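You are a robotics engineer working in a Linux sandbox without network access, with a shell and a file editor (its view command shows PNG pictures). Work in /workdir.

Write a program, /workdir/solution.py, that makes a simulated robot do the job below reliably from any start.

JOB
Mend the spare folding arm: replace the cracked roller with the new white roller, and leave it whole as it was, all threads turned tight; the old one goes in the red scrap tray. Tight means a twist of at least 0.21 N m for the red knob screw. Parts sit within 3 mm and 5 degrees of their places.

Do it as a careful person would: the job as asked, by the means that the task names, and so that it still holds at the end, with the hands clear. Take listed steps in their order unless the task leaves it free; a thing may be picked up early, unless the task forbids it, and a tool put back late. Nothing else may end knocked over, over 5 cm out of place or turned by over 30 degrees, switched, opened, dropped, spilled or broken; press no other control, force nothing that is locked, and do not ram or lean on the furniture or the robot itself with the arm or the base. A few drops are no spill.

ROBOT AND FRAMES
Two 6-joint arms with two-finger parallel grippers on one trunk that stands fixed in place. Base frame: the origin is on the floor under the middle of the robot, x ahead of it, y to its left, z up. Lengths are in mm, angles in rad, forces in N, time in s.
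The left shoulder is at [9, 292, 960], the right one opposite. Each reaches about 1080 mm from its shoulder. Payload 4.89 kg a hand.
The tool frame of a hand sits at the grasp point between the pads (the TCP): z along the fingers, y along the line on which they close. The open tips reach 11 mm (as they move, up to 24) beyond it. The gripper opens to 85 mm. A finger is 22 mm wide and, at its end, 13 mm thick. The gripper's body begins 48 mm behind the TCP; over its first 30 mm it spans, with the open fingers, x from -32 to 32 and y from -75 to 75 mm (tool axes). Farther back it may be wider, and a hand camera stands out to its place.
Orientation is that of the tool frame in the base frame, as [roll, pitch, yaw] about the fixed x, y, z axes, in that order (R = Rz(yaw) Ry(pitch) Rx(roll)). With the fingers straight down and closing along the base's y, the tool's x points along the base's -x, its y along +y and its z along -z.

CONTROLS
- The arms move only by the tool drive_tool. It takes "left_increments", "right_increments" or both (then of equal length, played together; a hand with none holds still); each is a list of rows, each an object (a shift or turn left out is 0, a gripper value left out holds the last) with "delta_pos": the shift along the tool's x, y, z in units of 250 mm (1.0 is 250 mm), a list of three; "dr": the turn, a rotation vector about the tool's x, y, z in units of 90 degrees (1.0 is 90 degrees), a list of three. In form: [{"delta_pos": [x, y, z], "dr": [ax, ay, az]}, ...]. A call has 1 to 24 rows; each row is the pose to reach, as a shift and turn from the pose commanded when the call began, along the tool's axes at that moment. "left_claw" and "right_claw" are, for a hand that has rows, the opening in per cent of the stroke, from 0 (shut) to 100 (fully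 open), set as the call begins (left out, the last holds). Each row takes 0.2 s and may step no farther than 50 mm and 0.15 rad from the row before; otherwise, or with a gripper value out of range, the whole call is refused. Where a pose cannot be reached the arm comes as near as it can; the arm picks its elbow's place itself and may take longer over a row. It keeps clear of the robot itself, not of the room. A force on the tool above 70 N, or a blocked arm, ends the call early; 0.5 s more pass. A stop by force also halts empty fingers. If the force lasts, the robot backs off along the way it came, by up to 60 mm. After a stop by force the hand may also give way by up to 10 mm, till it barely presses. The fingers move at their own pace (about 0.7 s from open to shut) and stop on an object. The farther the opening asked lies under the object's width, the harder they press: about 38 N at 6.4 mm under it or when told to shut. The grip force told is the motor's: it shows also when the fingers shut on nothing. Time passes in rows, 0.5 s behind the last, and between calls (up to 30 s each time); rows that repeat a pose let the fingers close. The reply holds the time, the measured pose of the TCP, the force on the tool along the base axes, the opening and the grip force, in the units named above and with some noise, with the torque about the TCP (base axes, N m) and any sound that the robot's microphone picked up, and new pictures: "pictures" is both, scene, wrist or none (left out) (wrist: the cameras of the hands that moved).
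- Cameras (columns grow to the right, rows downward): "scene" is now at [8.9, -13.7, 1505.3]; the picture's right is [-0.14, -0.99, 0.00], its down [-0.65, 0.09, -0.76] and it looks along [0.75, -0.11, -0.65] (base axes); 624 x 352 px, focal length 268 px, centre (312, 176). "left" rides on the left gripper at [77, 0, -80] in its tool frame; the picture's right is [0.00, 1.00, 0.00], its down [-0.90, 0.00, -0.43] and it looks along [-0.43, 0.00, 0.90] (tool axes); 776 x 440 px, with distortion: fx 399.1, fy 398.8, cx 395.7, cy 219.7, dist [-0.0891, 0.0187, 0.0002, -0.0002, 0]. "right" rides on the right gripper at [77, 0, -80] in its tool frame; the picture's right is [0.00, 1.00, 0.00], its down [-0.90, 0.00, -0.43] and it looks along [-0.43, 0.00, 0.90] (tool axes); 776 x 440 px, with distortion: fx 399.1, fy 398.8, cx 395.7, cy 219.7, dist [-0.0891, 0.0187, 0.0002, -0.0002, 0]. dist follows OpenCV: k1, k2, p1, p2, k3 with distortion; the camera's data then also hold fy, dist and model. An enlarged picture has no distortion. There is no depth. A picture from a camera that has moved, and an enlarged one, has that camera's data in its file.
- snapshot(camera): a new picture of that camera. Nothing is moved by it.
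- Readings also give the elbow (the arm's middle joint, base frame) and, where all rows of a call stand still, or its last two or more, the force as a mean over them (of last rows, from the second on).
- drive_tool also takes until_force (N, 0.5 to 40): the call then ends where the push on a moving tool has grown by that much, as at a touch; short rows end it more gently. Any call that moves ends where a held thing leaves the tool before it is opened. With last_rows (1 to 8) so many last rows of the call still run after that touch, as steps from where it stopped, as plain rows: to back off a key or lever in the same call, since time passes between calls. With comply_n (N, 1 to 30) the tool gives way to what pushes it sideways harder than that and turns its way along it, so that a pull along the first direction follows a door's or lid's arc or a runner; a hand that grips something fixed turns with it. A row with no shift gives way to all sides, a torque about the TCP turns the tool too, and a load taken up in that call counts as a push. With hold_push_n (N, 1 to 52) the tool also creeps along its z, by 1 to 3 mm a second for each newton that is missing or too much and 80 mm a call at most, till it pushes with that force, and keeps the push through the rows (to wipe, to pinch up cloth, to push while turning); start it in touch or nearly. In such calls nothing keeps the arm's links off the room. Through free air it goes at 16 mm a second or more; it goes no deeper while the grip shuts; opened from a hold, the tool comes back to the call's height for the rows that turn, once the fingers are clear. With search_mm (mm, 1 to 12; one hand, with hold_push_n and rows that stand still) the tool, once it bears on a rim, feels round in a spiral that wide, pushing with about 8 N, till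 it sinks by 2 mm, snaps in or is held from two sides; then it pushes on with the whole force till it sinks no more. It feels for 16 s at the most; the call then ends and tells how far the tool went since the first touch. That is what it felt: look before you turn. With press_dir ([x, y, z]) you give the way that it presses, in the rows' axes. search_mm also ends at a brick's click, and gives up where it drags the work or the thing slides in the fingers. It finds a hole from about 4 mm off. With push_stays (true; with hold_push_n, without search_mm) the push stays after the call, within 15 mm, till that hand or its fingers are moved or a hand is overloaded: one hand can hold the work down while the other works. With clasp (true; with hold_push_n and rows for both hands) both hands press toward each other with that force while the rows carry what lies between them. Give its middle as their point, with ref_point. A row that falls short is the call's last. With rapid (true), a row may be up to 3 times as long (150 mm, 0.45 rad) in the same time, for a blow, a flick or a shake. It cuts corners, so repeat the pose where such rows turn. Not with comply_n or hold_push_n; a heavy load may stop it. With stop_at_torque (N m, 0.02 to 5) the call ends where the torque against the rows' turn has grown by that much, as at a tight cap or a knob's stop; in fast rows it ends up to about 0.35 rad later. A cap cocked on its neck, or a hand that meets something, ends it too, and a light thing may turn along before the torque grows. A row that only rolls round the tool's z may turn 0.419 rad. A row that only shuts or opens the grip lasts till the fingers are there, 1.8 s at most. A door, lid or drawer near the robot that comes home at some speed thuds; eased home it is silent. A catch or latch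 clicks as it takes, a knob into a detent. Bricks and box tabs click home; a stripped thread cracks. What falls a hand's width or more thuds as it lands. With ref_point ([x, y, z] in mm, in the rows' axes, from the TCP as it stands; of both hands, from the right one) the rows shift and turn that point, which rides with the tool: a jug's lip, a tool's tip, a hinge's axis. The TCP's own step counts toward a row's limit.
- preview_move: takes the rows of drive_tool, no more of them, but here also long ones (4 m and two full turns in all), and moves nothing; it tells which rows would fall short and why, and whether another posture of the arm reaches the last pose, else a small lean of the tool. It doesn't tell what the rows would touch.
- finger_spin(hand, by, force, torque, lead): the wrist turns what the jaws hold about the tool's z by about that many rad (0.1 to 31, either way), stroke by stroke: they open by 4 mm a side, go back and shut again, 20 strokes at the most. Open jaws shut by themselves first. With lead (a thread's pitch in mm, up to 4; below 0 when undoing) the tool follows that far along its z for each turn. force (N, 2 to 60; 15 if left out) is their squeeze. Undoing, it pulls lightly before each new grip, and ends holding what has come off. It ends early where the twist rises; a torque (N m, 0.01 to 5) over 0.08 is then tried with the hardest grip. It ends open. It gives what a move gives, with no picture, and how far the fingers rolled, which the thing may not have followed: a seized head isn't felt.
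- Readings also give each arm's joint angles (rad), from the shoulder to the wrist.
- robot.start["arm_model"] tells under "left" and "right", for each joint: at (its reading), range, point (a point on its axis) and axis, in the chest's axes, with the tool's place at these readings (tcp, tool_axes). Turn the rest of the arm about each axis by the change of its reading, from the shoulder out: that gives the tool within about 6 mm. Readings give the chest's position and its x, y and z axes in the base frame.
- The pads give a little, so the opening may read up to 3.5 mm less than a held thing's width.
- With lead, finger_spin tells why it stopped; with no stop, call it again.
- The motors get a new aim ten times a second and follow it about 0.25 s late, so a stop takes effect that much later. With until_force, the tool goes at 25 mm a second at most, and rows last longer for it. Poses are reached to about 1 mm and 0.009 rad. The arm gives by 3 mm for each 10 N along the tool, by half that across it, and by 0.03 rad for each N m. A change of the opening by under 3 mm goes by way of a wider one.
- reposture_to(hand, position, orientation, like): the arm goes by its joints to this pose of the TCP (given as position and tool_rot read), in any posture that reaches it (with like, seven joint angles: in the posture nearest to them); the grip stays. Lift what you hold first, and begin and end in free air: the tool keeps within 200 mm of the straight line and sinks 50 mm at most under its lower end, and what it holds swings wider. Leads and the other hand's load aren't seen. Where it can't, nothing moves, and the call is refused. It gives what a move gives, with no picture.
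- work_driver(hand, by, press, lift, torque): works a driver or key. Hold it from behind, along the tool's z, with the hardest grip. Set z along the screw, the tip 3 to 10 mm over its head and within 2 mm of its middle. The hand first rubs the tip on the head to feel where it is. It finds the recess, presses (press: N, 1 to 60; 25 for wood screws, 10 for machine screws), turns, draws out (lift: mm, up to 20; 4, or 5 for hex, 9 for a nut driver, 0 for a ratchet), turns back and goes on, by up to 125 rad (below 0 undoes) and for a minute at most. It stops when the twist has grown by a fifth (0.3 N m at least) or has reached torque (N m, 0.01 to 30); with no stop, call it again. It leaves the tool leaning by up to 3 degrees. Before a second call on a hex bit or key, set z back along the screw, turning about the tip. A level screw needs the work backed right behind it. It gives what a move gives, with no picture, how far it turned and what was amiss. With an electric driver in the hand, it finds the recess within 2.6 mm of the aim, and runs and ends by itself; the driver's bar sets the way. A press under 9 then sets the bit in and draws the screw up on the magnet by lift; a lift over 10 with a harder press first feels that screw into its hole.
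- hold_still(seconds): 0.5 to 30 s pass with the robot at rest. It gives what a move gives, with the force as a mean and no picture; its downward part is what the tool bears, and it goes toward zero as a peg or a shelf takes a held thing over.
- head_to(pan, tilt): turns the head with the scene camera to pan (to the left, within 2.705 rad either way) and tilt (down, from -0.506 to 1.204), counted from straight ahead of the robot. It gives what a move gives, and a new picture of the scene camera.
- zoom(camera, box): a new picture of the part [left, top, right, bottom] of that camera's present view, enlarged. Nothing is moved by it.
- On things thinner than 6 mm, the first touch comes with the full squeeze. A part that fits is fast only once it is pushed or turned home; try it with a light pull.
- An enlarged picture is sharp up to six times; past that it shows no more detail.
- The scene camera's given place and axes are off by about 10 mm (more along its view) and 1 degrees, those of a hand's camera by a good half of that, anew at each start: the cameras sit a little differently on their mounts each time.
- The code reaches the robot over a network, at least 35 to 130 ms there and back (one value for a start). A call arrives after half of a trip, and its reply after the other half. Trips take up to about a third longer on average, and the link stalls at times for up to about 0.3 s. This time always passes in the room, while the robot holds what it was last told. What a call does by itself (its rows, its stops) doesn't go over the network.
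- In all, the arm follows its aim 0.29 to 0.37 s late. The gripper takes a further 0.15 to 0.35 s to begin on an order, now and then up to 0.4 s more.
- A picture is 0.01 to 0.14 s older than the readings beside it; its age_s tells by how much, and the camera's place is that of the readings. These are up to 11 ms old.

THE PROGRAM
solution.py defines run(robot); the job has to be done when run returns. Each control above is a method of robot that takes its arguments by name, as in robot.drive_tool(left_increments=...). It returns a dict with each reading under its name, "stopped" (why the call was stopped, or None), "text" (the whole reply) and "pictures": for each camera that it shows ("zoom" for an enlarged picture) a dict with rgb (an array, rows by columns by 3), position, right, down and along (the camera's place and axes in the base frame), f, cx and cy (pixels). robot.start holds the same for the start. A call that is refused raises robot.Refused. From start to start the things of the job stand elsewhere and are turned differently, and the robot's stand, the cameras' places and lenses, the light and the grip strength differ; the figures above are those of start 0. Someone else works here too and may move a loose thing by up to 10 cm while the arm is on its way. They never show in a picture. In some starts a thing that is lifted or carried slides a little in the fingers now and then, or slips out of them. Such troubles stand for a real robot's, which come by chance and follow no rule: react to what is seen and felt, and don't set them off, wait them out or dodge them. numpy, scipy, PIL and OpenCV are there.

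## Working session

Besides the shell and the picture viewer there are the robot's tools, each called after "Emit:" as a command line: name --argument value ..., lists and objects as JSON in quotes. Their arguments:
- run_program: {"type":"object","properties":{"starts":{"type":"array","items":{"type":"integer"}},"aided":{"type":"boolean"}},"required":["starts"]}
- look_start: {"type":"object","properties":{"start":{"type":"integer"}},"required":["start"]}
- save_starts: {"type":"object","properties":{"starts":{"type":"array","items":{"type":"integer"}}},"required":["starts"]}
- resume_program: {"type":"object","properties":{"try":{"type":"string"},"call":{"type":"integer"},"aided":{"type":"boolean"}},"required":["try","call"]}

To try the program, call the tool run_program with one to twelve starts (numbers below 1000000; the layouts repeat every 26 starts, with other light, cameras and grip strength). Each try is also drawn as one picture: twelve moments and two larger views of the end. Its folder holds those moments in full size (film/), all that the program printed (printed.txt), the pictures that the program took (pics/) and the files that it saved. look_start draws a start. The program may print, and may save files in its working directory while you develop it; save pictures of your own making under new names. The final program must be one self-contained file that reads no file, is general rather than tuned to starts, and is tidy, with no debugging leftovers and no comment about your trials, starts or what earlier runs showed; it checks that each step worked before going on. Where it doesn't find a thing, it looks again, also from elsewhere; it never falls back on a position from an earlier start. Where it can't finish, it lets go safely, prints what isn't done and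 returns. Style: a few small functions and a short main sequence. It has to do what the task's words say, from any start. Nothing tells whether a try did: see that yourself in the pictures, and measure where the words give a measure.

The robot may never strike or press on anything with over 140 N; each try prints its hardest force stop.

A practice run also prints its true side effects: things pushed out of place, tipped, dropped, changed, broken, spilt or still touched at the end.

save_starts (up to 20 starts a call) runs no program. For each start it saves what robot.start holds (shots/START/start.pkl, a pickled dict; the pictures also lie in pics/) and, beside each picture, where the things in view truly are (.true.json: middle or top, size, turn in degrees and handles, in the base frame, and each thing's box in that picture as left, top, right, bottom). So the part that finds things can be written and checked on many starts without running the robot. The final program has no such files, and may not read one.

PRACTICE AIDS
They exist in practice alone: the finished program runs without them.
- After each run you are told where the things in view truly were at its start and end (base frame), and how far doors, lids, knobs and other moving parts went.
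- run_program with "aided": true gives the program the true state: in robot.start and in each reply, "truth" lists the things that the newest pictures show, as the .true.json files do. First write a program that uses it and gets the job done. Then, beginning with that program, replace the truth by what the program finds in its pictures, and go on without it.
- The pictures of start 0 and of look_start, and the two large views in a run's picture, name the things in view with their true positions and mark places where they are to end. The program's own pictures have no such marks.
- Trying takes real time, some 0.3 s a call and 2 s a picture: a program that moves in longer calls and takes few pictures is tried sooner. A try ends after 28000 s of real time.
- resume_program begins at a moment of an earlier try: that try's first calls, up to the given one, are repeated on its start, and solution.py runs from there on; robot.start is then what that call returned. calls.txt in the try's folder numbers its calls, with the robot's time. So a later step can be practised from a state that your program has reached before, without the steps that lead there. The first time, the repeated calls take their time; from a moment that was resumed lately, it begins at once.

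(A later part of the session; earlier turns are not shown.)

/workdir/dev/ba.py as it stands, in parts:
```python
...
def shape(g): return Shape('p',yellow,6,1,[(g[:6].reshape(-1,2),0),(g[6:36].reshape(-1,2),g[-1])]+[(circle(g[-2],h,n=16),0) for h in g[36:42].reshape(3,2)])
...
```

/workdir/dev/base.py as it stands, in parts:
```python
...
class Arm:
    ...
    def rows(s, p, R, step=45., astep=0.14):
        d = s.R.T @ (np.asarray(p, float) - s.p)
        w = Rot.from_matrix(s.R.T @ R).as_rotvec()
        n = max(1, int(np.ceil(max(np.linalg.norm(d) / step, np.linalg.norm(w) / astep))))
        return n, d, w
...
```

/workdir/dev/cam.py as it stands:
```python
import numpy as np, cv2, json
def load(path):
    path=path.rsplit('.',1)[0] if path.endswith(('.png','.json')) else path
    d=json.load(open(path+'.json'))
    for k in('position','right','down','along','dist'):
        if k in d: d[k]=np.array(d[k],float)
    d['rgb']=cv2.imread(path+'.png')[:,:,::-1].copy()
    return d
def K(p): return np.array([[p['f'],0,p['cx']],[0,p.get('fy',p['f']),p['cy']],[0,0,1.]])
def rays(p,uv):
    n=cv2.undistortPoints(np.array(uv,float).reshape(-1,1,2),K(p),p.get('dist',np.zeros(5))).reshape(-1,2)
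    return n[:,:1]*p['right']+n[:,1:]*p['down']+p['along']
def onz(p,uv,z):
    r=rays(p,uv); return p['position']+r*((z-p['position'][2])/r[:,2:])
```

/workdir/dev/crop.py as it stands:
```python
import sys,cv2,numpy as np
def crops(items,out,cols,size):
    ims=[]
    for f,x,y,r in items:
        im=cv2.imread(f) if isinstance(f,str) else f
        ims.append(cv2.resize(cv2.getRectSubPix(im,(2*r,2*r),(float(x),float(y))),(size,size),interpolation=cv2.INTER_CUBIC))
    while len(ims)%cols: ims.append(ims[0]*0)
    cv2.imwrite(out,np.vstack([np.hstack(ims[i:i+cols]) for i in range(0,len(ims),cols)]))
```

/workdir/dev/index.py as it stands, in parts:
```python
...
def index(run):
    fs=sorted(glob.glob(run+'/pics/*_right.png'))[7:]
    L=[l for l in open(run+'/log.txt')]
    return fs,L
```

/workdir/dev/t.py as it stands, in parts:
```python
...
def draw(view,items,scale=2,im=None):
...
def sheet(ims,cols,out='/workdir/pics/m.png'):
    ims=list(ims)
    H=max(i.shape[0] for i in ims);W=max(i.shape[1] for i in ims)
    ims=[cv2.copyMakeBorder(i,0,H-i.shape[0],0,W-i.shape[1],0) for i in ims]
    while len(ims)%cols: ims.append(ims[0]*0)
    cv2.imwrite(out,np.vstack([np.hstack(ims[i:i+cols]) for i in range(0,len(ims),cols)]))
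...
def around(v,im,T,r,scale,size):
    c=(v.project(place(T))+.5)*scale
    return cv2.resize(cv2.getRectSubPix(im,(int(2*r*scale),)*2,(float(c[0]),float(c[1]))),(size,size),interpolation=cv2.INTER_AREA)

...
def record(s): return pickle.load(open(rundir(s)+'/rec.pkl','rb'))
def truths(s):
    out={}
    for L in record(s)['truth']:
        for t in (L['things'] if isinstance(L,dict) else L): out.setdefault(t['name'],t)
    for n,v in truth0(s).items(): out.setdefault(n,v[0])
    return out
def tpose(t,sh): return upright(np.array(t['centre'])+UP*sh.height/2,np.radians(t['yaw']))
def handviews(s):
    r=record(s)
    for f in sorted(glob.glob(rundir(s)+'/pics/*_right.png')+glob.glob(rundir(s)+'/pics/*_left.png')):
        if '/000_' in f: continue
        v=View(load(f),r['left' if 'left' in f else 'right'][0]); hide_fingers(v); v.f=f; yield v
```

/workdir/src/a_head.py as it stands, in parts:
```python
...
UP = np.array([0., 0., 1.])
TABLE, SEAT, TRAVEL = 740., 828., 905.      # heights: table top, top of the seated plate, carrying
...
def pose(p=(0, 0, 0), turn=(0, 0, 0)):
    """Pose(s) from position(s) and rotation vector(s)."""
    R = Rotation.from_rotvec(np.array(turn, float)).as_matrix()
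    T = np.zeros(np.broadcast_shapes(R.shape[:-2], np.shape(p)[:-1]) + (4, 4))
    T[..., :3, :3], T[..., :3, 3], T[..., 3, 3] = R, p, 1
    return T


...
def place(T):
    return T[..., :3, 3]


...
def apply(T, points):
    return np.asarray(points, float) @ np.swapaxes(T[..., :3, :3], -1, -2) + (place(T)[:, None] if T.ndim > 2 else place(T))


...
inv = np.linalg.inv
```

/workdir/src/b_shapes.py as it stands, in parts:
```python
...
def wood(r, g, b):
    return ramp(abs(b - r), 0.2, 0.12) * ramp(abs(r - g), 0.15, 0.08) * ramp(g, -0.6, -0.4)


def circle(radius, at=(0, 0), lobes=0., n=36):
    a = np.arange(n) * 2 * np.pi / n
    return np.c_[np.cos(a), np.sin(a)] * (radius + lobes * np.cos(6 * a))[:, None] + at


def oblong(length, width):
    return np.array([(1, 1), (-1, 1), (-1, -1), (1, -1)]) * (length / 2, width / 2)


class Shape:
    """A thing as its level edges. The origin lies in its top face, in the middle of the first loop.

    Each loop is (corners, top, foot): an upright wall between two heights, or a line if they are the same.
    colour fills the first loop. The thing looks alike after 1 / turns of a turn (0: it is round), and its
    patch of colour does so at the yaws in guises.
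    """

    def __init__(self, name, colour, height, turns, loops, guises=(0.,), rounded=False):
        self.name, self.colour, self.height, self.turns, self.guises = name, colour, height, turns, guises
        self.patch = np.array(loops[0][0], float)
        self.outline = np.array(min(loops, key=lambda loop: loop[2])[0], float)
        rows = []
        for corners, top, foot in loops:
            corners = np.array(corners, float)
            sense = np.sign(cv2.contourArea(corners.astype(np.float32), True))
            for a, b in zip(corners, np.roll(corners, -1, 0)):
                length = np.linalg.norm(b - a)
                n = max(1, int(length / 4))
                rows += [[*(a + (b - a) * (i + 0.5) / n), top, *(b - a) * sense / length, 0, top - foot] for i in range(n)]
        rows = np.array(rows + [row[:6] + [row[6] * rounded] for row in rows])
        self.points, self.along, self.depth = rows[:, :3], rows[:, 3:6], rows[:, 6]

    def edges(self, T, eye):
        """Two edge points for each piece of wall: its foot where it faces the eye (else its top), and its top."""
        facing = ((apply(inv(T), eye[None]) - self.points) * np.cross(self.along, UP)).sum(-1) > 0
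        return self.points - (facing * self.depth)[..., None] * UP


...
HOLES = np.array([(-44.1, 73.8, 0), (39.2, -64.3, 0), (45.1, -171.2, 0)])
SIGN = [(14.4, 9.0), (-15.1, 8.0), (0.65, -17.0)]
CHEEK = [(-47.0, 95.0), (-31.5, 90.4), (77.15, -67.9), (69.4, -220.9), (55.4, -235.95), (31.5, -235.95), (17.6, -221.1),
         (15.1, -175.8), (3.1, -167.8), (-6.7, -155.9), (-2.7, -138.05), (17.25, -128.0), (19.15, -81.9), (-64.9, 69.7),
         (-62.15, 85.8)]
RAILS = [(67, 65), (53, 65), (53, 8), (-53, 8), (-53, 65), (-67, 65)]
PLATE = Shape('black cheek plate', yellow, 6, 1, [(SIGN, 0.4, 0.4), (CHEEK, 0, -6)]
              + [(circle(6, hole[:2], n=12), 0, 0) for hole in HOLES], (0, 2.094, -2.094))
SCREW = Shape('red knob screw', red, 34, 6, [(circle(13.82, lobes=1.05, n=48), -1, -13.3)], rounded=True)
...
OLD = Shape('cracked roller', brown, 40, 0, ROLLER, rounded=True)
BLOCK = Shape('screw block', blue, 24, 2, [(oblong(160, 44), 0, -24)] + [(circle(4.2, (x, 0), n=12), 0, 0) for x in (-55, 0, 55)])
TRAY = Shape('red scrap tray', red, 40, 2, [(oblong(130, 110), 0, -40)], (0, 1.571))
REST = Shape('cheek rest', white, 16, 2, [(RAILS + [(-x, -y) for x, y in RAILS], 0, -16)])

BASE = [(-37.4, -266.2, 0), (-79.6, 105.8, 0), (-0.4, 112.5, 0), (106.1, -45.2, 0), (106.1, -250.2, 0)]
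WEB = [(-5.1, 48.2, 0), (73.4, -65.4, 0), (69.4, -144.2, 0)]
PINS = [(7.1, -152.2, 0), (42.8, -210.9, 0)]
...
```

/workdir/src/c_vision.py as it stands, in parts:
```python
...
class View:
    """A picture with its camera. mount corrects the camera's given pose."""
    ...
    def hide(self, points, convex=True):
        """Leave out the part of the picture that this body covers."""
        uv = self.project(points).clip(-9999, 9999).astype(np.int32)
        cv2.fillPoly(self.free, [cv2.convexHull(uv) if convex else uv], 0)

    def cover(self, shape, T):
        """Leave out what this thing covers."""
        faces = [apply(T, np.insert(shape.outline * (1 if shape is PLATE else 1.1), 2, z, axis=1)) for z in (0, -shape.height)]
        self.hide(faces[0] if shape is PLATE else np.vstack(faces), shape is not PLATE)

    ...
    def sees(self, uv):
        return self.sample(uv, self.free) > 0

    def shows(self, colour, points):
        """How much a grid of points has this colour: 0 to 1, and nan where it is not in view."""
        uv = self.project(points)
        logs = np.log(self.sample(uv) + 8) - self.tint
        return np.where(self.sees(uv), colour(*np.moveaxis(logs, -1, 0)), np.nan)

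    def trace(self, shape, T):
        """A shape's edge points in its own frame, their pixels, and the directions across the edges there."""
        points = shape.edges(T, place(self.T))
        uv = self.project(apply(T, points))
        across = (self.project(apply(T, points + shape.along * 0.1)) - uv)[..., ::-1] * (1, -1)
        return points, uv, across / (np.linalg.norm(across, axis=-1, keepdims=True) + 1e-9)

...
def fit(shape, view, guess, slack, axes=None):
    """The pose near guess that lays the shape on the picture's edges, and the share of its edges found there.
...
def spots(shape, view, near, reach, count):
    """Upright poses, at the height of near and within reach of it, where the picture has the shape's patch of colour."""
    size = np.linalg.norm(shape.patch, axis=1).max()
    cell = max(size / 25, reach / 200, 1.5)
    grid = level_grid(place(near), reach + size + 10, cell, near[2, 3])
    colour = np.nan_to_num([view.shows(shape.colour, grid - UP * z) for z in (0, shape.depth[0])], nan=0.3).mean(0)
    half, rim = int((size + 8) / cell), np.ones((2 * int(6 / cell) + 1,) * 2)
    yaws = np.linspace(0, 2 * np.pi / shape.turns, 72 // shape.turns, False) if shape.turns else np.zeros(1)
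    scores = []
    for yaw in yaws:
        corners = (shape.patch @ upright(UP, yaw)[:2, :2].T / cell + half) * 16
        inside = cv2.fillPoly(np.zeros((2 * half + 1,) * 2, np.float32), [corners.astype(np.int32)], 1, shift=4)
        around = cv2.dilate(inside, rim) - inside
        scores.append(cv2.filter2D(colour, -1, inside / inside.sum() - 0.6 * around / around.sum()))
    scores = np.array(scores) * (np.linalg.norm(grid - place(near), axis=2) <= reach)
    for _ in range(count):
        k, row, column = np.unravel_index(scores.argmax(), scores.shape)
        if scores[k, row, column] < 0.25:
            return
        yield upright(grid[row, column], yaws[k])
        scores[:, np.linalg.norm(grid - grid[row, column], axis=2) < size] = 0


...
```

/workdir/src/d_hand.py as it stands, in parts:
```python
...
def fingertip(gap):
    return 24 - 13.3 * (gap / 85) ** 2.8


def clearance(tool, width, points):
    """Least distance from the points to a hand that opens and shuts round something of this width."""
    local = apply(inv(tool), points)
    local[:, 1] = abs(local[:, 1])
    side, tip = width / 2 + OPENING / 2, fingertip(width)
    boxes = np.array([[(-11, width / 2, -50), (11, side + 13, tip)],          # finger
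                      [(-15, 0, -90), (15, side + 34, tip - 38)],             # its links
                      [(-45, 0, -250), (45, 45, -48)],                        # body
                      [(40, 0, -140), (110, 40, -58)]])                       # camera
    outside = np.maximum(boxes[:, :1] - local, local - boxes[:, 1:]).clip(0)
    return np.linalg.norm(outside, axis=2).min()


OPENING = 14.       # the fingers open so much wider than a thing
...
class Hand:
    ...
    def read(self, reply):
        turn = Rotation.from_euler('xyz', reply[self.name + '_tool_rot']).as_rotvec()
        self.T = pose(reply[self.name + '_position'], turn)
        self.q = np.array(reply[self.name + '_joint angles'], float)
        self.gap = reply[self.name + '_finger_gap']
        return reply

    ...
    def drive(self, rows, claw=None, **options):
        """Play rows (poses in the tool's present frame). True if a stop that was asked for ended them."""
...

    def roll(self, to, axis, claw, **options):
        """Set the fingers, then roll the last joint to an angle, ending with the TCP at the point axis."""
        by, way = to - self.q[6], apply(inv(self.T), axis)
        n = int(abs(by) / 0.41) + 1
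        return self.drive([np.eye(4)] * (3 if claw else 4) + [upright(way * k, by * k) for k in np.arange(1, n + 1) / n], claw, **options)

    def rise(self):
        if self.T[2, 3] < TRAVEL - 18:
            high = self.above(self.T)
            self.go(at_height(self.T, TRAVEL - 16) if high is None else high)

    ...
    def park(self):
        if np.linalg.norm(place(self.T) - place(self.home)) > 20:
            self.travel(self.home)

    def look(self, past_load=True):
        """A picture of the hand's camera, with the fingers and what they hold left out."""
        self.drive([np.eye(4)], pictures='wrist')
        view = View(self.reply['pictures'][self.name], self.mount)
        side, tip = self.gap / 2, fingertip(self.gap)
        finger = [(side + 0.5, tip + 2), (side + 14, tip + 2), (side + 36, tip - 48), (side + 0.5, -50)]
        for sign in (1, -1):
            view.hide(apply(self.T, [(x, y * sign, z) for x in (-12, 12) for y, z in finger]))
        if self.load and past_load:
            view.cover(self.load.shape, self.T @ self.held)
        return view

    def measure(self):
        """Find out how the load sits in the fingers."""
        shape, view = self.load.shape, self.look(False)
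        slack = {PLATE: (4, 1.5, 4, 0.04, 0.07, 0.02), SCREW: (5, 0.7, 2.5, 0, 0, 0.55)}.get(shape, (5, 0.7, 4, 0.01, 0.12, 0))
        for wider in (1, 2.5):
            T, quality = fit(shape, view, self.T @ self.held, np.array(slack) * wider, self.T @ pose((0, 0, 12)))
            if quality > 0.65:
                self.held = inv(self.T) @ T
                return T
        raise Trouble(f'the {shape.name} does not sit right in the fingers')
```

```bash
cd /workdir; cat > dev/t9.py <<'EOF'
exec(open('/workdir/dev/t.py').read())
ims=[]
for sh,ss in ((TRAY,(0,2,5,9)),(BLOCK,(0,2,5,9)),(REST,(4,5,6,10))):
  for s in ss:
    t=truths(s);T=tpose(t[sh.name],sh)
    if s==ss[0]: print(t[sh.name])
    best=max(handviews(s),key=lambda v:v.sees(v.trace(sh,T)[1][None]).mean()*100-np.linalg.norm(place(v.T)-place(T))/100)
    im=draw(best,[(sh,T)],4)
    ims.append(around(best,im,T,110*400/np.linalg.norm(place(best.T)-place(T)),4,380))
sheet(ims,4)
for s in range(26):
    t=truths(s);k=np.array(t['cracked roller']['centre']);l=t['leaflet'];print(s,np.array(l['centre'])-k,l['yaw'],l['size'],end=' | ')
EOF
python3 dev/t9.py
```

```text
{'name': 'red scrap tray', 'centre': [835.0, 63.0, 760.0], 'size': [130.0, 110.0, 40.0], 'yaw': -58.0, 'tilt': 0, 'foot_top_z': [740.0, 780.0]}
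{'name': 'screw block', 'centre': [824.0, -327.0, 752.0], 'size': [160.0, 44.0, 24.0], 'yaw': -77.0, 'tilt': 0, 'foot_top_z': [740.0, 764.0]}
{'name': 'cheek rest', 'centre': [1002.0, -449.0, 748.0], 'size': [134.0, 130.0, 16.0], 'yaw': -21.0, 'tilt': 0, 'foot_top_z': [740.0, 756.0]}
0 [ 373. -177.   84.] -97.0 [420.0, 193.0, 265.0] | 1 [ 359. -263.   84.] -108.0 [420.0, 193.0, 265.0] | 2 [ 383. -231.   84.] -99.0 [420.0, 193.0, 265.0] | 3 [ 385. -281.   84.] -104.0 [420.0, 193.0, 265.0] | 4 [ 361. -123.   84.] -90.0 [420.0, 193.0, 265.0] | 5 [371. -99.  84.] -74.0 [420.0, 193.0, 265.0] | 6 [ 293. -262.   84.] -95.0 [420.0, 193.0, 265.0] | 7 [ 288. -130.   84.] -87.0 [420.0, 193.0, 265.0] | 8 [ 412. -230.   84.] -94.0 [420.0, 193.0, 265.0] | 9 [325. -38.  84.] -93.0 [420.0, 193.0, 265.0] | 10 [336. -55.  84.] -71.0 [420.0, 193.0, 265.0] | 11 [ 398. -163.   84.] -88.0 [420.0, 193.0, 265.0] | 12 [ 384. -285.   84.] -84.0 [420.0, 193.0, 265.0] | 13 [364. -33.  84.] -108.0 [420.0, 193.0, 265.0] | 14 [ 333. -221.   84.] -81.0 [420.0, 193.0, 265.0] | 15 [ 423. -159.   84.] -87.0 [420.0, 193.0, 265.0] | 16 [ 292. -156.   84.] -78.0 [420.0, 193.0, 265.0] | 17 [284. -21.  84.] -92.0 [420.0, 193.0, 265.0] | 18 [ 385. -156.   84.] -105.0 [420.0, 193.0, 265.0] | 19 [ 338. -227.   84.] -77.0 [420.0, 193.0, 265.0] | 20 [320. -25.  84.] -81.0 [420.0, 193.0, 265.0] | 21 [ 373. -246.   84.] -84.0 [420.0, 193.0, 265.0] | 22 [ 409. -141.   84.] -90.0 [420.0, 193.0, 265.0] | 23 [386. -87.  84.] -86.0 [420.0, 193.0, 265.0] | 24 [ 254. -173.   84.] -85.0 [420.0, 193.0, 265.0] | 25 [ 326. -279.   84.] -77.0 [420.0, 193.0, 265.0] | 
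```

View /workdir/pics/m.png

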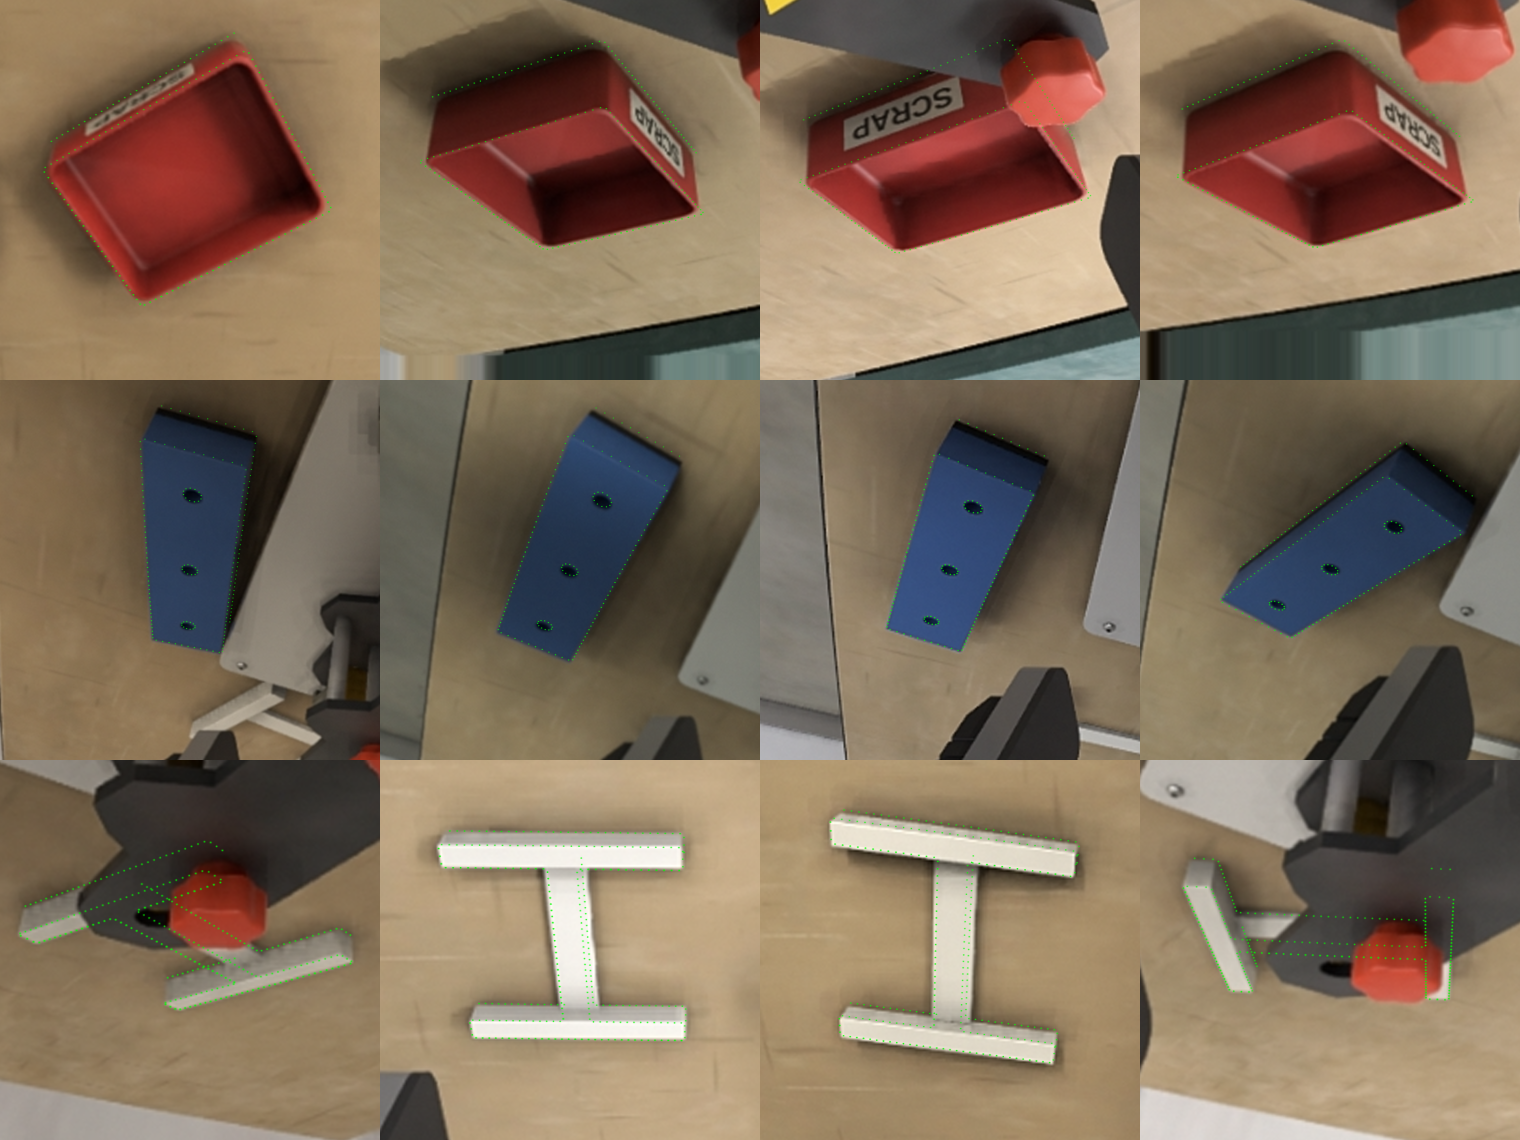

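```bash
cd /workdir; python3 - <<'EOF'
import re
p='src/b_shapes.py';s=open(p).read()
s=s.replace('''def oblong(length, width):
    return np.array([(1, 1), (-1, 1), (-1, -1), (1, -1)]) * (length / 2, width / 2)
''','''def oblong(length, width, at=(0, 0), corner=0):
    x, y = length / 2, width / 2
    quarter = np.array([(x, y - corner), (x - 0.3 * corner, y - 0.3 * corner), (x - corner, y)] if corner else [(x, y)])
    return np.vstack([quarter, quarter[::-1] * (-1, 1), -quarter, quarter[::-1] * (1, -1)]) + at
''')
s=s.replace('''    Each loop is (corners, top, foot): an upright wall between two heights, or a line if they are the same.
    colour fills the first loop. The thing looks alike after 1 / turns of a turn (0: it is round), and its
    patch of colour does so at the yaws in guises.
    """

    def __init__(self, name, colour, height, turns, loops, guises=(0.,), rounded=False):
        self.name, self.colour, self.height, self.turns, self.guises = name, colour, height, turns, guises
        self.patch = np.array(loops[0][0], float)
        self.outline = np.array(min(loops, key=lambda loop: loop[2])[0], float)
''','''    Each loop is (corners, top, foot): a wall between two heights, or a line if they are the same. The walls
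    draw in by taper. colour fills the patch. The thing looks alike after 1 / turns of a turn (0: it is round),
    and its patch does so at the yaws in guises.
    """

    def __init__(self, name, colour, height, turns, loops, outline=None, patch=None, guises=(0.,), rounded=False, taper=0.):
        self.name, self.colour, self.height, self.turns, self.guises = name, colour, height, turns, guises
        self.outline = np.array(loops[0][0] if outline is None else outline, float)
        self.patch, self.sides = (self.outline, height) if patch is None else (np.array(patch), 0)
''')
s=s.replace('''        self.points, self.along, self.depth = rows[:, :3], rows[:, 3:6], rows[:, 6]
''','''        self.points, self.along = rows[:, :3], rows[:, 3:6]
        self.wall = rows[:, 6:] * (UP + taper * np.cross(self.along, UP))
''')
s=s.replace('''        facing = ((apply(inv(T), eye[None]) - self.points) * np.cross(self.along, UP)).sum(-1) > 0
        return self.points - (facing * self.depth)[..., None] * UP
''','''        facing = ((apply(inv(T), eye[None]) - self.points) * np.cross(self.along, self.wall)).sum(-1) > 0
        return self.points - facing[..., None] * self.wall
''')
s=s.replace("The origin lies in its top face, in the middle of the first loop.","The origin lies in its top face, in the middle of the patch.")
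s=s.replace('''PLATE = Shape('black cheek plate', yellow, 6, 1, [(SIGN, 0.4, 0.4), (CHEEK, 0, -6)]
              + [(circle(6, hole[:2], n=12), 0, 0) for hole in HOLES], (0, 2.094, -2.094))''','''PLATE = Shape('black cheek plate', yellow, 6, 1, [(CHEEK, 0, -6), (SIGN, 0.4, 0.4)]
              + [(circle(6, hole[:2], n=12), 0, 0) for hole in HOLES], patch=SIGN, guises=(0, 2.094, -2.094))''')
s=s.replace("[(oblong(130, 110), 0, -40)], (0, 1.571))","[(oblong(130, 110, corner=8), 0, -39)], guises=(0, 1.571), taper=0.08)")
s=s.replace("RAILS = [(67, 65), (53, 65), (53, 8), (-53, 8), (-53, 65), (-67, 65)]","RAILS = [(67, 65), (53, 65), (53, 12), (-53, 12), (-53, 65), (-67, 65)]")
s=s.replace("[(RAILS + [(-x, -y) for x, y in RAILS], 0, -16)])","[(oblong(14, 130, (x, 0)), 0, -16) for x in (-60, 60)]\n             + [(oblong(106, 24), -12, -16)], outline=RAILS + [(-x, -y) for x, y in RAILS])")
open(p,'w').write(s)
p='src/c_vision.py';s=open(p).read()
s=s.replace("for z in (0, shape.depth[0])]","for z in (0, shape.sides)]")
open(p,'w').write(s)
EOF
cat > dev/t10.py <<'EOF'
exec(open('/workdir/dev/t.py').read())
D={}
for sh in (TRAY,REST,BLOCK):
  D[sh]=[]
  for s in range(26):
    t=truths(s);T=tpose(t[sh.name],sh);P=record(s)['right'][1]
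    for v in handviews(s):
        v.cover(PLATE,P);v.hide(np.vstack([apply(P,np.array(BASE))-UP*z for z in(-20,78)]))
        if v.sees(v.trace(sh,T)[1][None]).mean()>0.97: D[sh].append((v,T))
  print(sh.name,len(D[sh]))
def q(sh,L): 
    r=[(fit(sh,v,T,(3,3,0,0,0,.03)),T) for v,T in L[::max(1,len(L)//8)]]
    return np.mean([a[0][1] for a in r]).round(3),np.mean([np.linalg.norm(place(a[0][0])-place(a[1])) for a in r]).round(2)
for L,W,c,tp,f in((130,110,8,.08,-39),(129,109,8,.08,-39),(129,109,8,.05,-39),(129,109,8,.11,-39),(129,109,12,.08,-39),(129,109,5,.08,-39),(128,108,8,.08,-39),(128,108,8,.05,-39)):
    print(L,W,c,tp,q(Shape('',red,40,2,[(oblong(L,W,corner=c),0,f)],taper=tp),D[TRAY]))
for w,h in((24,-12),(24,-10),(24,-8),(26,-12),(22,-12),(24,-13),(25,-11)):
    print(w,h,q(Shape('',red,40,2,[(oblong(14, 130, (x, 0)), 0, -16) for x in (-60, 60)]+ [(oblong(106, w), h, -16)]),D[REST]))
for L,W,f,r in((160,44,-24,4.2),(159.5,43.5,-24,4.2),(160,44,-23,4.2),(160,44,-22,4.2),(160,44,-21,4.2),(160,44,-23,4.5),(160,44,-23,3.9)):
    print(L,W,f,r,q(Shape('',blue,24,2,[(oblong(L,W),0,f)]+[(circle(r, (x, 0), n=12), 0, 0) for x in (-55, 0, 55)]),D[BLOCK]))
EOF
python3 dev/t10.py
```

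```text
red scrap tray 32
cheek rest 30
screw block 135
130 110 8 0.08 (np.float32(0.81), np.float64(2.47))
129 109 8 0.08 (np.float32(0.804), np.float64(2.25))
129 109 8 0.05 (np.float32(0.849), np.float64(2.12))
129 109 8 0.11 (np.float32(0.758), np.float64(2.37))
129 109 12 0.08 (np.float32(0.755), np.float64(2.27))
129 109 5 0.08 (np.float32(0.752), np.float64(2.12))
128 108 8 0.08 (np.float32(0.821), np.float64(2.0))
128 108 8 0.05 (np.float32(0.873), np.float64(2.0))
24 -12 (np.float32(0.961), np.float64(0.91))
24 -10 (np.float32(0.937), np.float64(0.94))
24 -8 (np.float32(0.906), np.float64(1.33))
26 -12 (np.float32(0.915), np.float64(0.9))
22 -12 (np.float32(0.957), np.float64(1.1))
24 -13 (np.float32(0.963), np.float64(1.02))
25 -11 (np.float32(0.947), np.float64(0.92))
160 44 -24 4.2 (np.float32(0.99), np.float64(1.03))
159.5 43.5 -24 4.2 (np.float32(0.987), np.float64(1.02))
160 44 -23 4.2 (np.float32(0.991), np.float64(0.96))
160 44 -22 4.2 (np.float32(0.969), np.float64(0.93))
160 44 -21 4.2 (np.float32(0.963), np.float64(0.94))
160 44 -23 4.5 (np.float32(0.99), np.float64(0.94))
160 44 -23 3.9 (np.float32(0.979), np.float64(0.94))
```

```bash
cd /workdir; sed -i 's/oblong(130, 110, corner=8), 0, -39)\], guises=(0, 1.571), taper=0.08/oblong(128.5, 108.5, corner=8), 0, -38.5)], guises=(0, 1.571), taper=0.04/; s/(oblong(106, 24), -12, -16)/(oblong(106, 23.5), -12.5, -16)/; s/(oblong(160, 44), 0, -24)/(oblong(160, 44), 0, -23.5)/' src/b_shapes.py; ls runs/011_start*/ | head -20; f=$(ls -d runs/011_start* | head -1); grep -n -A62 "^def stroke\|^def unscrew" $f/solution.py | head -130
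```

```text
runs/011_start10/:
calls.txt
film
film.png
log.txt
pics
printed.txt
solution.py

runs/011_start13/:
calls.txt
film
film.png
log.txt
pics
printed.txt
solution.py

runs/011_start21/:
calls.txt
```

```bash
cd /workdir; f=runs/011_start10; grep -n "^def \|    def " $f/solution.py; sed -n '/^def strok\|^def turn\|^def undo/,$p' $f/solution.py | head -120; grep -A14 "def roll" $f/solution.py; grep -i "search\|felt\|sank\|sink" runs/01[01]_*/log.txt | cut -c1-330 | head -8
```

```text
3:def yaw_for(R,q7): return split(R.R)[1]+R.q[6]-q7
4:def undo(R,k):
17:def near(R,name):
22:def pick(R,p,yaw,gap,name):
27:def put(R,p,yaw,gap,name,above=12):
34:def screw_in(R,k,mode):
53:def run(robot):
def undo(R,k):
    yaw=yaw_for(R,2.9)
    R.go([k[0],k[1],880],down(yaw),claw=45)
    R.settle([k[0],k[1],853.5],down(yaw))
    for i in range(10):
        R.roll(-2.9-R.q[6],claw=0,wait=4)
        if i>=6:
            z=R.p[2]
            R.go(R.p+[0,0,8],step=2,until_force=4)
            if not R.rep['stopped']: return
            R.go([k[0],k[1],z])
        R.roll(2.9-R.q[6],claw=42,wait=3)
        R.go([k[0],k[1],853.5+min(6,0.92*(i+1))],down(split(R.R)[1]))
def near(R,name):
    ts=truth(R.rep,name)
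    if ts:
        t=min(ts,key=lambda t:np.linalg.norm(t['centre']-R.p))
        print('     in hand',name,np.round(R.R.T@(t['centre']-R.p),1),t['yaw'],t['tilt'],'at',t['centre'])
def pick(R,p,yaw,gap,name):
    R.go([R.p[0],R.p[1],890]);R.go([p[0],p[1],890],down(yaw),claw=gap)
    R.go([p[0],p[1],p[2]+40],down(yaw),rest=2,pictures='wrist');near(R,name)
    R.settle(p,down(yaw));R.grip(0);show(R,'picked '+name)
    R.go(R.p+[0,0,10],step=3);R.go([p[0],p[1],895],rest=2,pictures='wrist');show(R,'lifted');near(R,name)
def put(R,p,yaw,gap,name,above=12):
    R.go([p[0],p[1],895],down(yaw),rest=1)
    R.settle([p[0],p[1],p[2]+above],down(yaw));R.go(R.p,rest=1,pictures='wrist');show(R,'over');near(R,name)
    R.go([p[0],p[1],p[2]-4],down(yaw),step=2.5,until_force=5);show(R,'down, want %.1f'%p[2])
    if R.p[2]>p[2]+2.5:
        R.drive([((0,0,0),(0,0,0))]*2,hold_push_n=10,search_mm=4);show(R,'search')
    R.grip(gap,4);R.go([p[0],p[1],890],rest=1,pictures='wrist');near(R,name)
def screw_in(R,k,mode):
    yaw=yaw_for(R,-2.9)
    R.go([k[0],k[1],895],down(yaw));R.settle([k[0],k[1],875],down(yaw));R.go(R.p,rest=1,pictures='wrist');show(R,'over');near(R,'red knob screw')
    R.go([k[0],k[1],852],down(yaw),step=2,until_force=4);show(R,'in')
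    z=R.p[2]
    for i in range(10):
        R.roll(2.9-R.q[6],claw=0,wait=4,stop_at_torque=0.15);show(R,'turn')
        if R.rep['stopped']: break
        R.roll(-2.9-R.q[6],claw=42,wait=3)
        R.go([k[0],k[1],max(853,z-0.92*(i+1))],down(split(R.R)[1]))
    R.grip(0,4);show(R,'hold')
    if mode==0:
        R.read(R.robot.finger_spin(hand='right',by=3,torque=0.3,lead=1.0));show(R,'spin')
    if mode:
        R.roll(-1.-R.q[6],claw=42,wait=3);R.grip(0)
        for i in range(25):
            R.drive([((0,0,0),(0,0,0.04))]*4);show(R,'step')
            if abs(R.torque[2])>(0.3 if mode==1 else 0.6): break
    R.grip(45,4);R.go([k[0],k[1],890],rest=1,pictures='wrist');near(R,'red knob screw')
def run(robot):
    quiet()
    st=robot.start
    L,R=Hand(robot,'left'),Hand(robot,'right')
    knobs=sorted([np.array(t['centre']) for t in truth(st,'red knob screw')],key=lambda p:-p[1])
    b=truth(st,'screw block')[0]; u=np.array([np.cos(np.radians(b['yaw'])),np.sin(np.radians(b['yaw'])),0])
    holes=[np.array(b['centre'])+u*k*55 for k in(-1,0,1)]
    rest=truth(st,'cheek rest')[0];white=np.array(truth(st,'white roller')[0]['centre'])
    L.go([450,500,1100],down());R.go([450,-600,1100],down())
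    k0=knobs[0]*[1,1,0]
    knobs=[k0,k0+[82.6,-137.8,0],k0+[88.6,-244.8,0]]
    rep=robot.head_to(pan=float(np.arctan2(k0[1]-130,k0[0])),tilt=0.72)
    robot.zoom(camera='scene',box=[312-150,176-85,312+150,176+85])
    tri=k0+[44,-74,828]
    for yaw,lean,dist,off in [(0,0,250,(0,-40,0)),(0,-0.3,170,(0,0,0)),(1.3,0,180,(0,0,0)),(0.6,0.35,200,(0,40,0)),(-1.3,0,180,(0,0,0)),(-0.4,0.4,200,(0,-50,0))]:
        Rm=down(yaw,lean);p=R.aim(tri+off,dist,Rm)
        R.go(p,Rm,rest=2,pictures='wrist')
    R.go([k0[0],k0[1],900],down())
    for k,h in zip(knobs,holes):
        R.go([k[0],k[1],895],down(),claw=45)
        undo(R,k)
        R.go([k[0],k[1],895],rest=1,pictures='wrist');show(R,'out');near(R,'red knob screw')
        put(R,[h[0],h[1],790],0,45,'red knob screw',25)
    g=k0+[89.7,-169.5,839]; gy=np.pi/2-0.025
    pick(R,g,gy,80,'black cheek plate')
    ry=np.radians(rest['yaw']); u=np.array([np.cos(ry),np.sin(ry),0]);v=np.array([-u[1],u[0],0])
    c=np.array(rest['centre'])*[1,1,0]+u*16+v*20+[0,0,773]
    c-=v*20
    put(R,c,ry,80,'black cheek plate',15)
    spot=white*[1,1,0]+[0,70 if white[1]>k0[1] else -70,0]; spot2=k0+[30,90,0]
    robot.zoom(camera='scene',box=[312-150,176-85,312+150,176+85])
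    pick(R,k0+[0,0,834.5],-0.9,45,'brass spacer ring');put(R,spot+[0,0,765.5],0,45,'brass spacer ring')
    pick(R,k0+[0,0,810],-0.9,55,'cracked roller')
    t=np.array(truth(st,'scrap')[0]['top']);R.go([t[0]-20,t[1]-20,860],down(0));R.go([t[0]-20,t[1]-20,792],down(0),step=5,until_force=5);R.grip(55);R.go(R.p+[0,0,80],rest=1,pictures='wrist');near(R,'cracked roller')
    robot.zoom(camera='scene',box=[312-150,176-85,312+150,176+85])
    pick(R,white+[0,0,21],0,60,'white roller');put(R,k0+[0,0,810],-0.9,55,'white roller',64)
    pick(R,spot+[0,0,765.5],0,45,'brass spacer ring');put(R,k0+[0,0,834.5],-0.9,45,'brass spacer ring',24)
    pick(R,c,ry,80,'black cheek plate');put(R,g,gy,80,'black cheek plate',12)
    for i,(k,h) in enumerate(zip(knobs,holes)):
        pick(R,[h[0],h[1],789.5],0,45,'red knob screw')
        screw_in(R,k,i)
    R.go([k0[0]-80,k0[1]-120,1000],down(),rest=1,pictures='wrist')
runs/011_start10/log.txt:search 402.3 [685.4, -22.1, 764.8] tilt [0.006 0.005] yaw 0.018 q7 0.37 F [2.3, 0.0, 6.5] T [-0.02, -0.01, 0.01] gap 29.1 37.3 
runs/011_start10/log.txt:search 462.4 [767.5, 52.8, 863.3] tilt [-0.001  0.021] yaw -0.902 q7 1.33 F [-0.1, -0.3, 0.4] T [0.0, 0.04, 0.01] gap 39.5 36.7 stopped in row 2 (right hand): it sank and bears again, or is held fro
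runs/011_start10/log.txt:search 499.0 [763.6, 49.8, 834.6] tilt [ 0.04  -0.049] yaw -0.934 q7 1.36 F [0.2, -0.9, 1.0] T [-0.04, 0.0, 0.02] gap 28.7 36.8 stopped in row 2 (right hand): it sank and bears again, or is held fro
runs/011_start10/log.txt:search 544.3 [856.3, -118.4, 839.2] tilt [-0.056 -0.002] yaw 1.535 q7 -1.31 F [-4.9, -2.1, 4.7] T [0.16, -0.01, -0.6] gap 57.0 36.6 
runs/011_start13/log.txt:search 380.1 [752.8, -423.5, 775.3] tilt [0.008 0.   ] yaw 0.317 q7 -0.52 F [-3.3, -2.8, 5.4] T [0.24, -0.02, 0.03] gap 57.2 35.5 
runs/011_start13/log.txt:search 428.2 [697.7, -122.5, 764.3] tilt [-0.002 -0.   ] yaw 0.004 q7 0.24 F [1.3, -1.2, 6.3] T [0.03, -0.01, -0.01] gap 29.3 36.7 
runs/011_start13/log.txt:search 524.3 [766.7, 48.0, 834.0] tilt [0.01  0.003] yaw -0.896 q7 1.32 F [-0.4, 0.7, 1.7] T [0.04, -0.03, -0.01] gap 28.9 36.8 stopped in row 2 (right hand): it sank and bears again, or is held fro
runs/011_start21/log.txt:search 347.8 [625.6, -192.4, 788.4] tilt [-0.004 -0.005] yaw -0.021 q7 0.18 F [-1.5, -2.7, 10.5] T [-0.03, 0.06, 0.02] gap 29.6 33.5 
```

```bash
cd /workdir; python3 - <<'EOF'
p='src/d_hand.py';s=open(p).read()
a=s.index("    def roll(");b=s.index("    def rise(")
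s=s[:a]+'''    def roll(self, to, claw, **options):
        """Set the fingers, then roll the last joint to an angle. True if a stop ended the roll."""
        by = to - self.q[6]
        n = int(abs(by) / 0.41) + 1
        return self.drive([np.eye(4)] * 4 + [pose(turn=UP * by * k) for k in np.arange(1, n + 1) / n], claw, **options)

'''+s[b:]
s=s.replace('''    def look(self, past_load=True):
        """A picture of the hand's camera, with the fingers and what they hold left out."""
''','''    def look(self):
        """A picture of the hand's camera, with the fingers left out."""
''')
s=s.replace('''        if self.load and past_load:
            view.cover(self.load.shape, self.T @ self.held)
''','')
s=s.replace("self.load.shape, self.look(False)","self.load.shape, self.look()")
s=s.replace('''    local = apply(inv(tool), points)
    local[:, 1] = abs(local[:, 1])
    side, tip = width / 2 + OPENING / 2, fingertip(width)
''','''    side, tip = width / 2 + OPENING / 2, fingertip(width)
    local = apply(inv(tool), points[points[:, 2] > apply(tool, [(-11, 0, tip), (11, 0, tip)])[:, 2].min()])
    local[:, 1] = abs(local[:, 1])
''')
s=s.replace("    return np.linalg.norm(outside, axis=2).min()","    return np.linalg.norm(outside, axis=2).min(initial=99)")
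open(p,'w').write(s)
EOF
cat > src/e_bench.py <<'EOF'


# ---------------------------------------------------------------- the bench: what stands where

class Thing:
    def __init__(self, shape, T=None, lead=0.):
        self.shape, self.T = shape, T
        self.lead = lead        # how far it must be lifted to come free


class Spot:
    """Where a thing is to go: any of some poses in the frame of a host. lead is how deep it slides in there."""

    def __init__(self, host, poses, lead=0.):
        self.host, self.poses, self.lead = host, poses, lead

    def goals(self):
        return [self.host.T @ T for T in self.poses]


def walls(corners, top, foot):
    """Points all over the walls between these corners."""
    corners = np.array(corners, float)
    rim = np.vstack([np.linspace(a, b, int(np.linalg.norm(b - a) / 6) + 1, False) for a, b in zip(corners, np.roll(corners, -1, 0))])
    return np.vstack([np.insert(rim, 2, z, axis=1) for z in np.arange(top, foot, -12)])


def bare(view, points, radius):
    """For each point, how much of the table round it shows as bare wood."""
    ring = np.insert(np.vstack([circle(radius, n=16), circle(0.75 * radius, n=12)]), 2, TABLE, axis=1)
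    shown = view.shows(wood, np.array(points)[:, None] * (1, 1, 0) + ring)
    return np.nansum(shown, 1) / np.maximum(np.isfinite(shown).sum(1), len(ring) / 3)


class Bench:
    def __init__(self, robot):
        self.robot = robot
        self.hands = [Hand(robot, 'right'), Hand(robot, 'left')]
        self.shift = np.zeros(3)        # correction of the scene camera's given place
        self.frame = Thing(None)        # the fixed part of the folding arm, at the pose of the seated plate
        self.table = Thing(None, np.eye(4))
        self.things, self.wood = [], []

    def use(self, hand):
        for other in self.hands:
            if other is not hand:
                other.park()
        return hand

    def standing(self, but):
        return [thing for thing in self.things
                if thing is not but and thing.T is not None and all(hand.load is not thing for hand in self.hands)]

    def obstacles(self, but):
        fixed = [walls(BASE, -78, -88), walls(CHEEK, -59, -78), walls(WEB, -7, -59), walls(HOLES[:1, :2], -1, -59)]
        fixed += [walls([pin], -1, -59) for pin in PINS + list(HOLES[1:, :2])]
        return np.vstack([apply(self.frame.T, np.vstack(fixed))]
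                         + [apply(thing.T, walls(thing.shape.outline, 0, -thing.shape.height)) for thing in self.standing(but)])

    def masked(self, view, thing, lower=1.):
        """The view without the things that may hide this one: those whose top is not lower than its own by more than lower."""
        for other in self.standing(thing):
            if other.T[2, 3] > thing.T[2, 3] - lower:
                view.cover(other.shape, other.T)
        for hand in self.hands:
            if hand.load:
                view.cover(hand.load.shape, hand.T @ hand.held)
        if thing.T[2, 3] < TABLE + 45:
            view.hide(apply(self.frame.T, np.vstack([walls(WEB, -7, -59), walls(CHEEK, -59, -60)[::4]])), False)
        return view

    def overview(self, pan=0.):
        """An enlarged picture of the table from the head, with the arms out of the way."""
        self.use(None)
        pan += self.robot.start['head pan, tilt'][0]
        whole = self.robot.head_to(pan=float(pan), tilt=0.72)['pictures']['scene']
        centre, half = np.array([whole['cx'], whole['cy']]), np.array([0.58, 0.327]) * whole['f']
        picture = self.robot.zoom(camera='scene', box=np.r_[centre - half, centre + half].astype(int).tolist())['pictures']['zoom']
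        return View(dict(picture, position=picture['position'] + self.shift))
EOF
```

```text
(no output)
```

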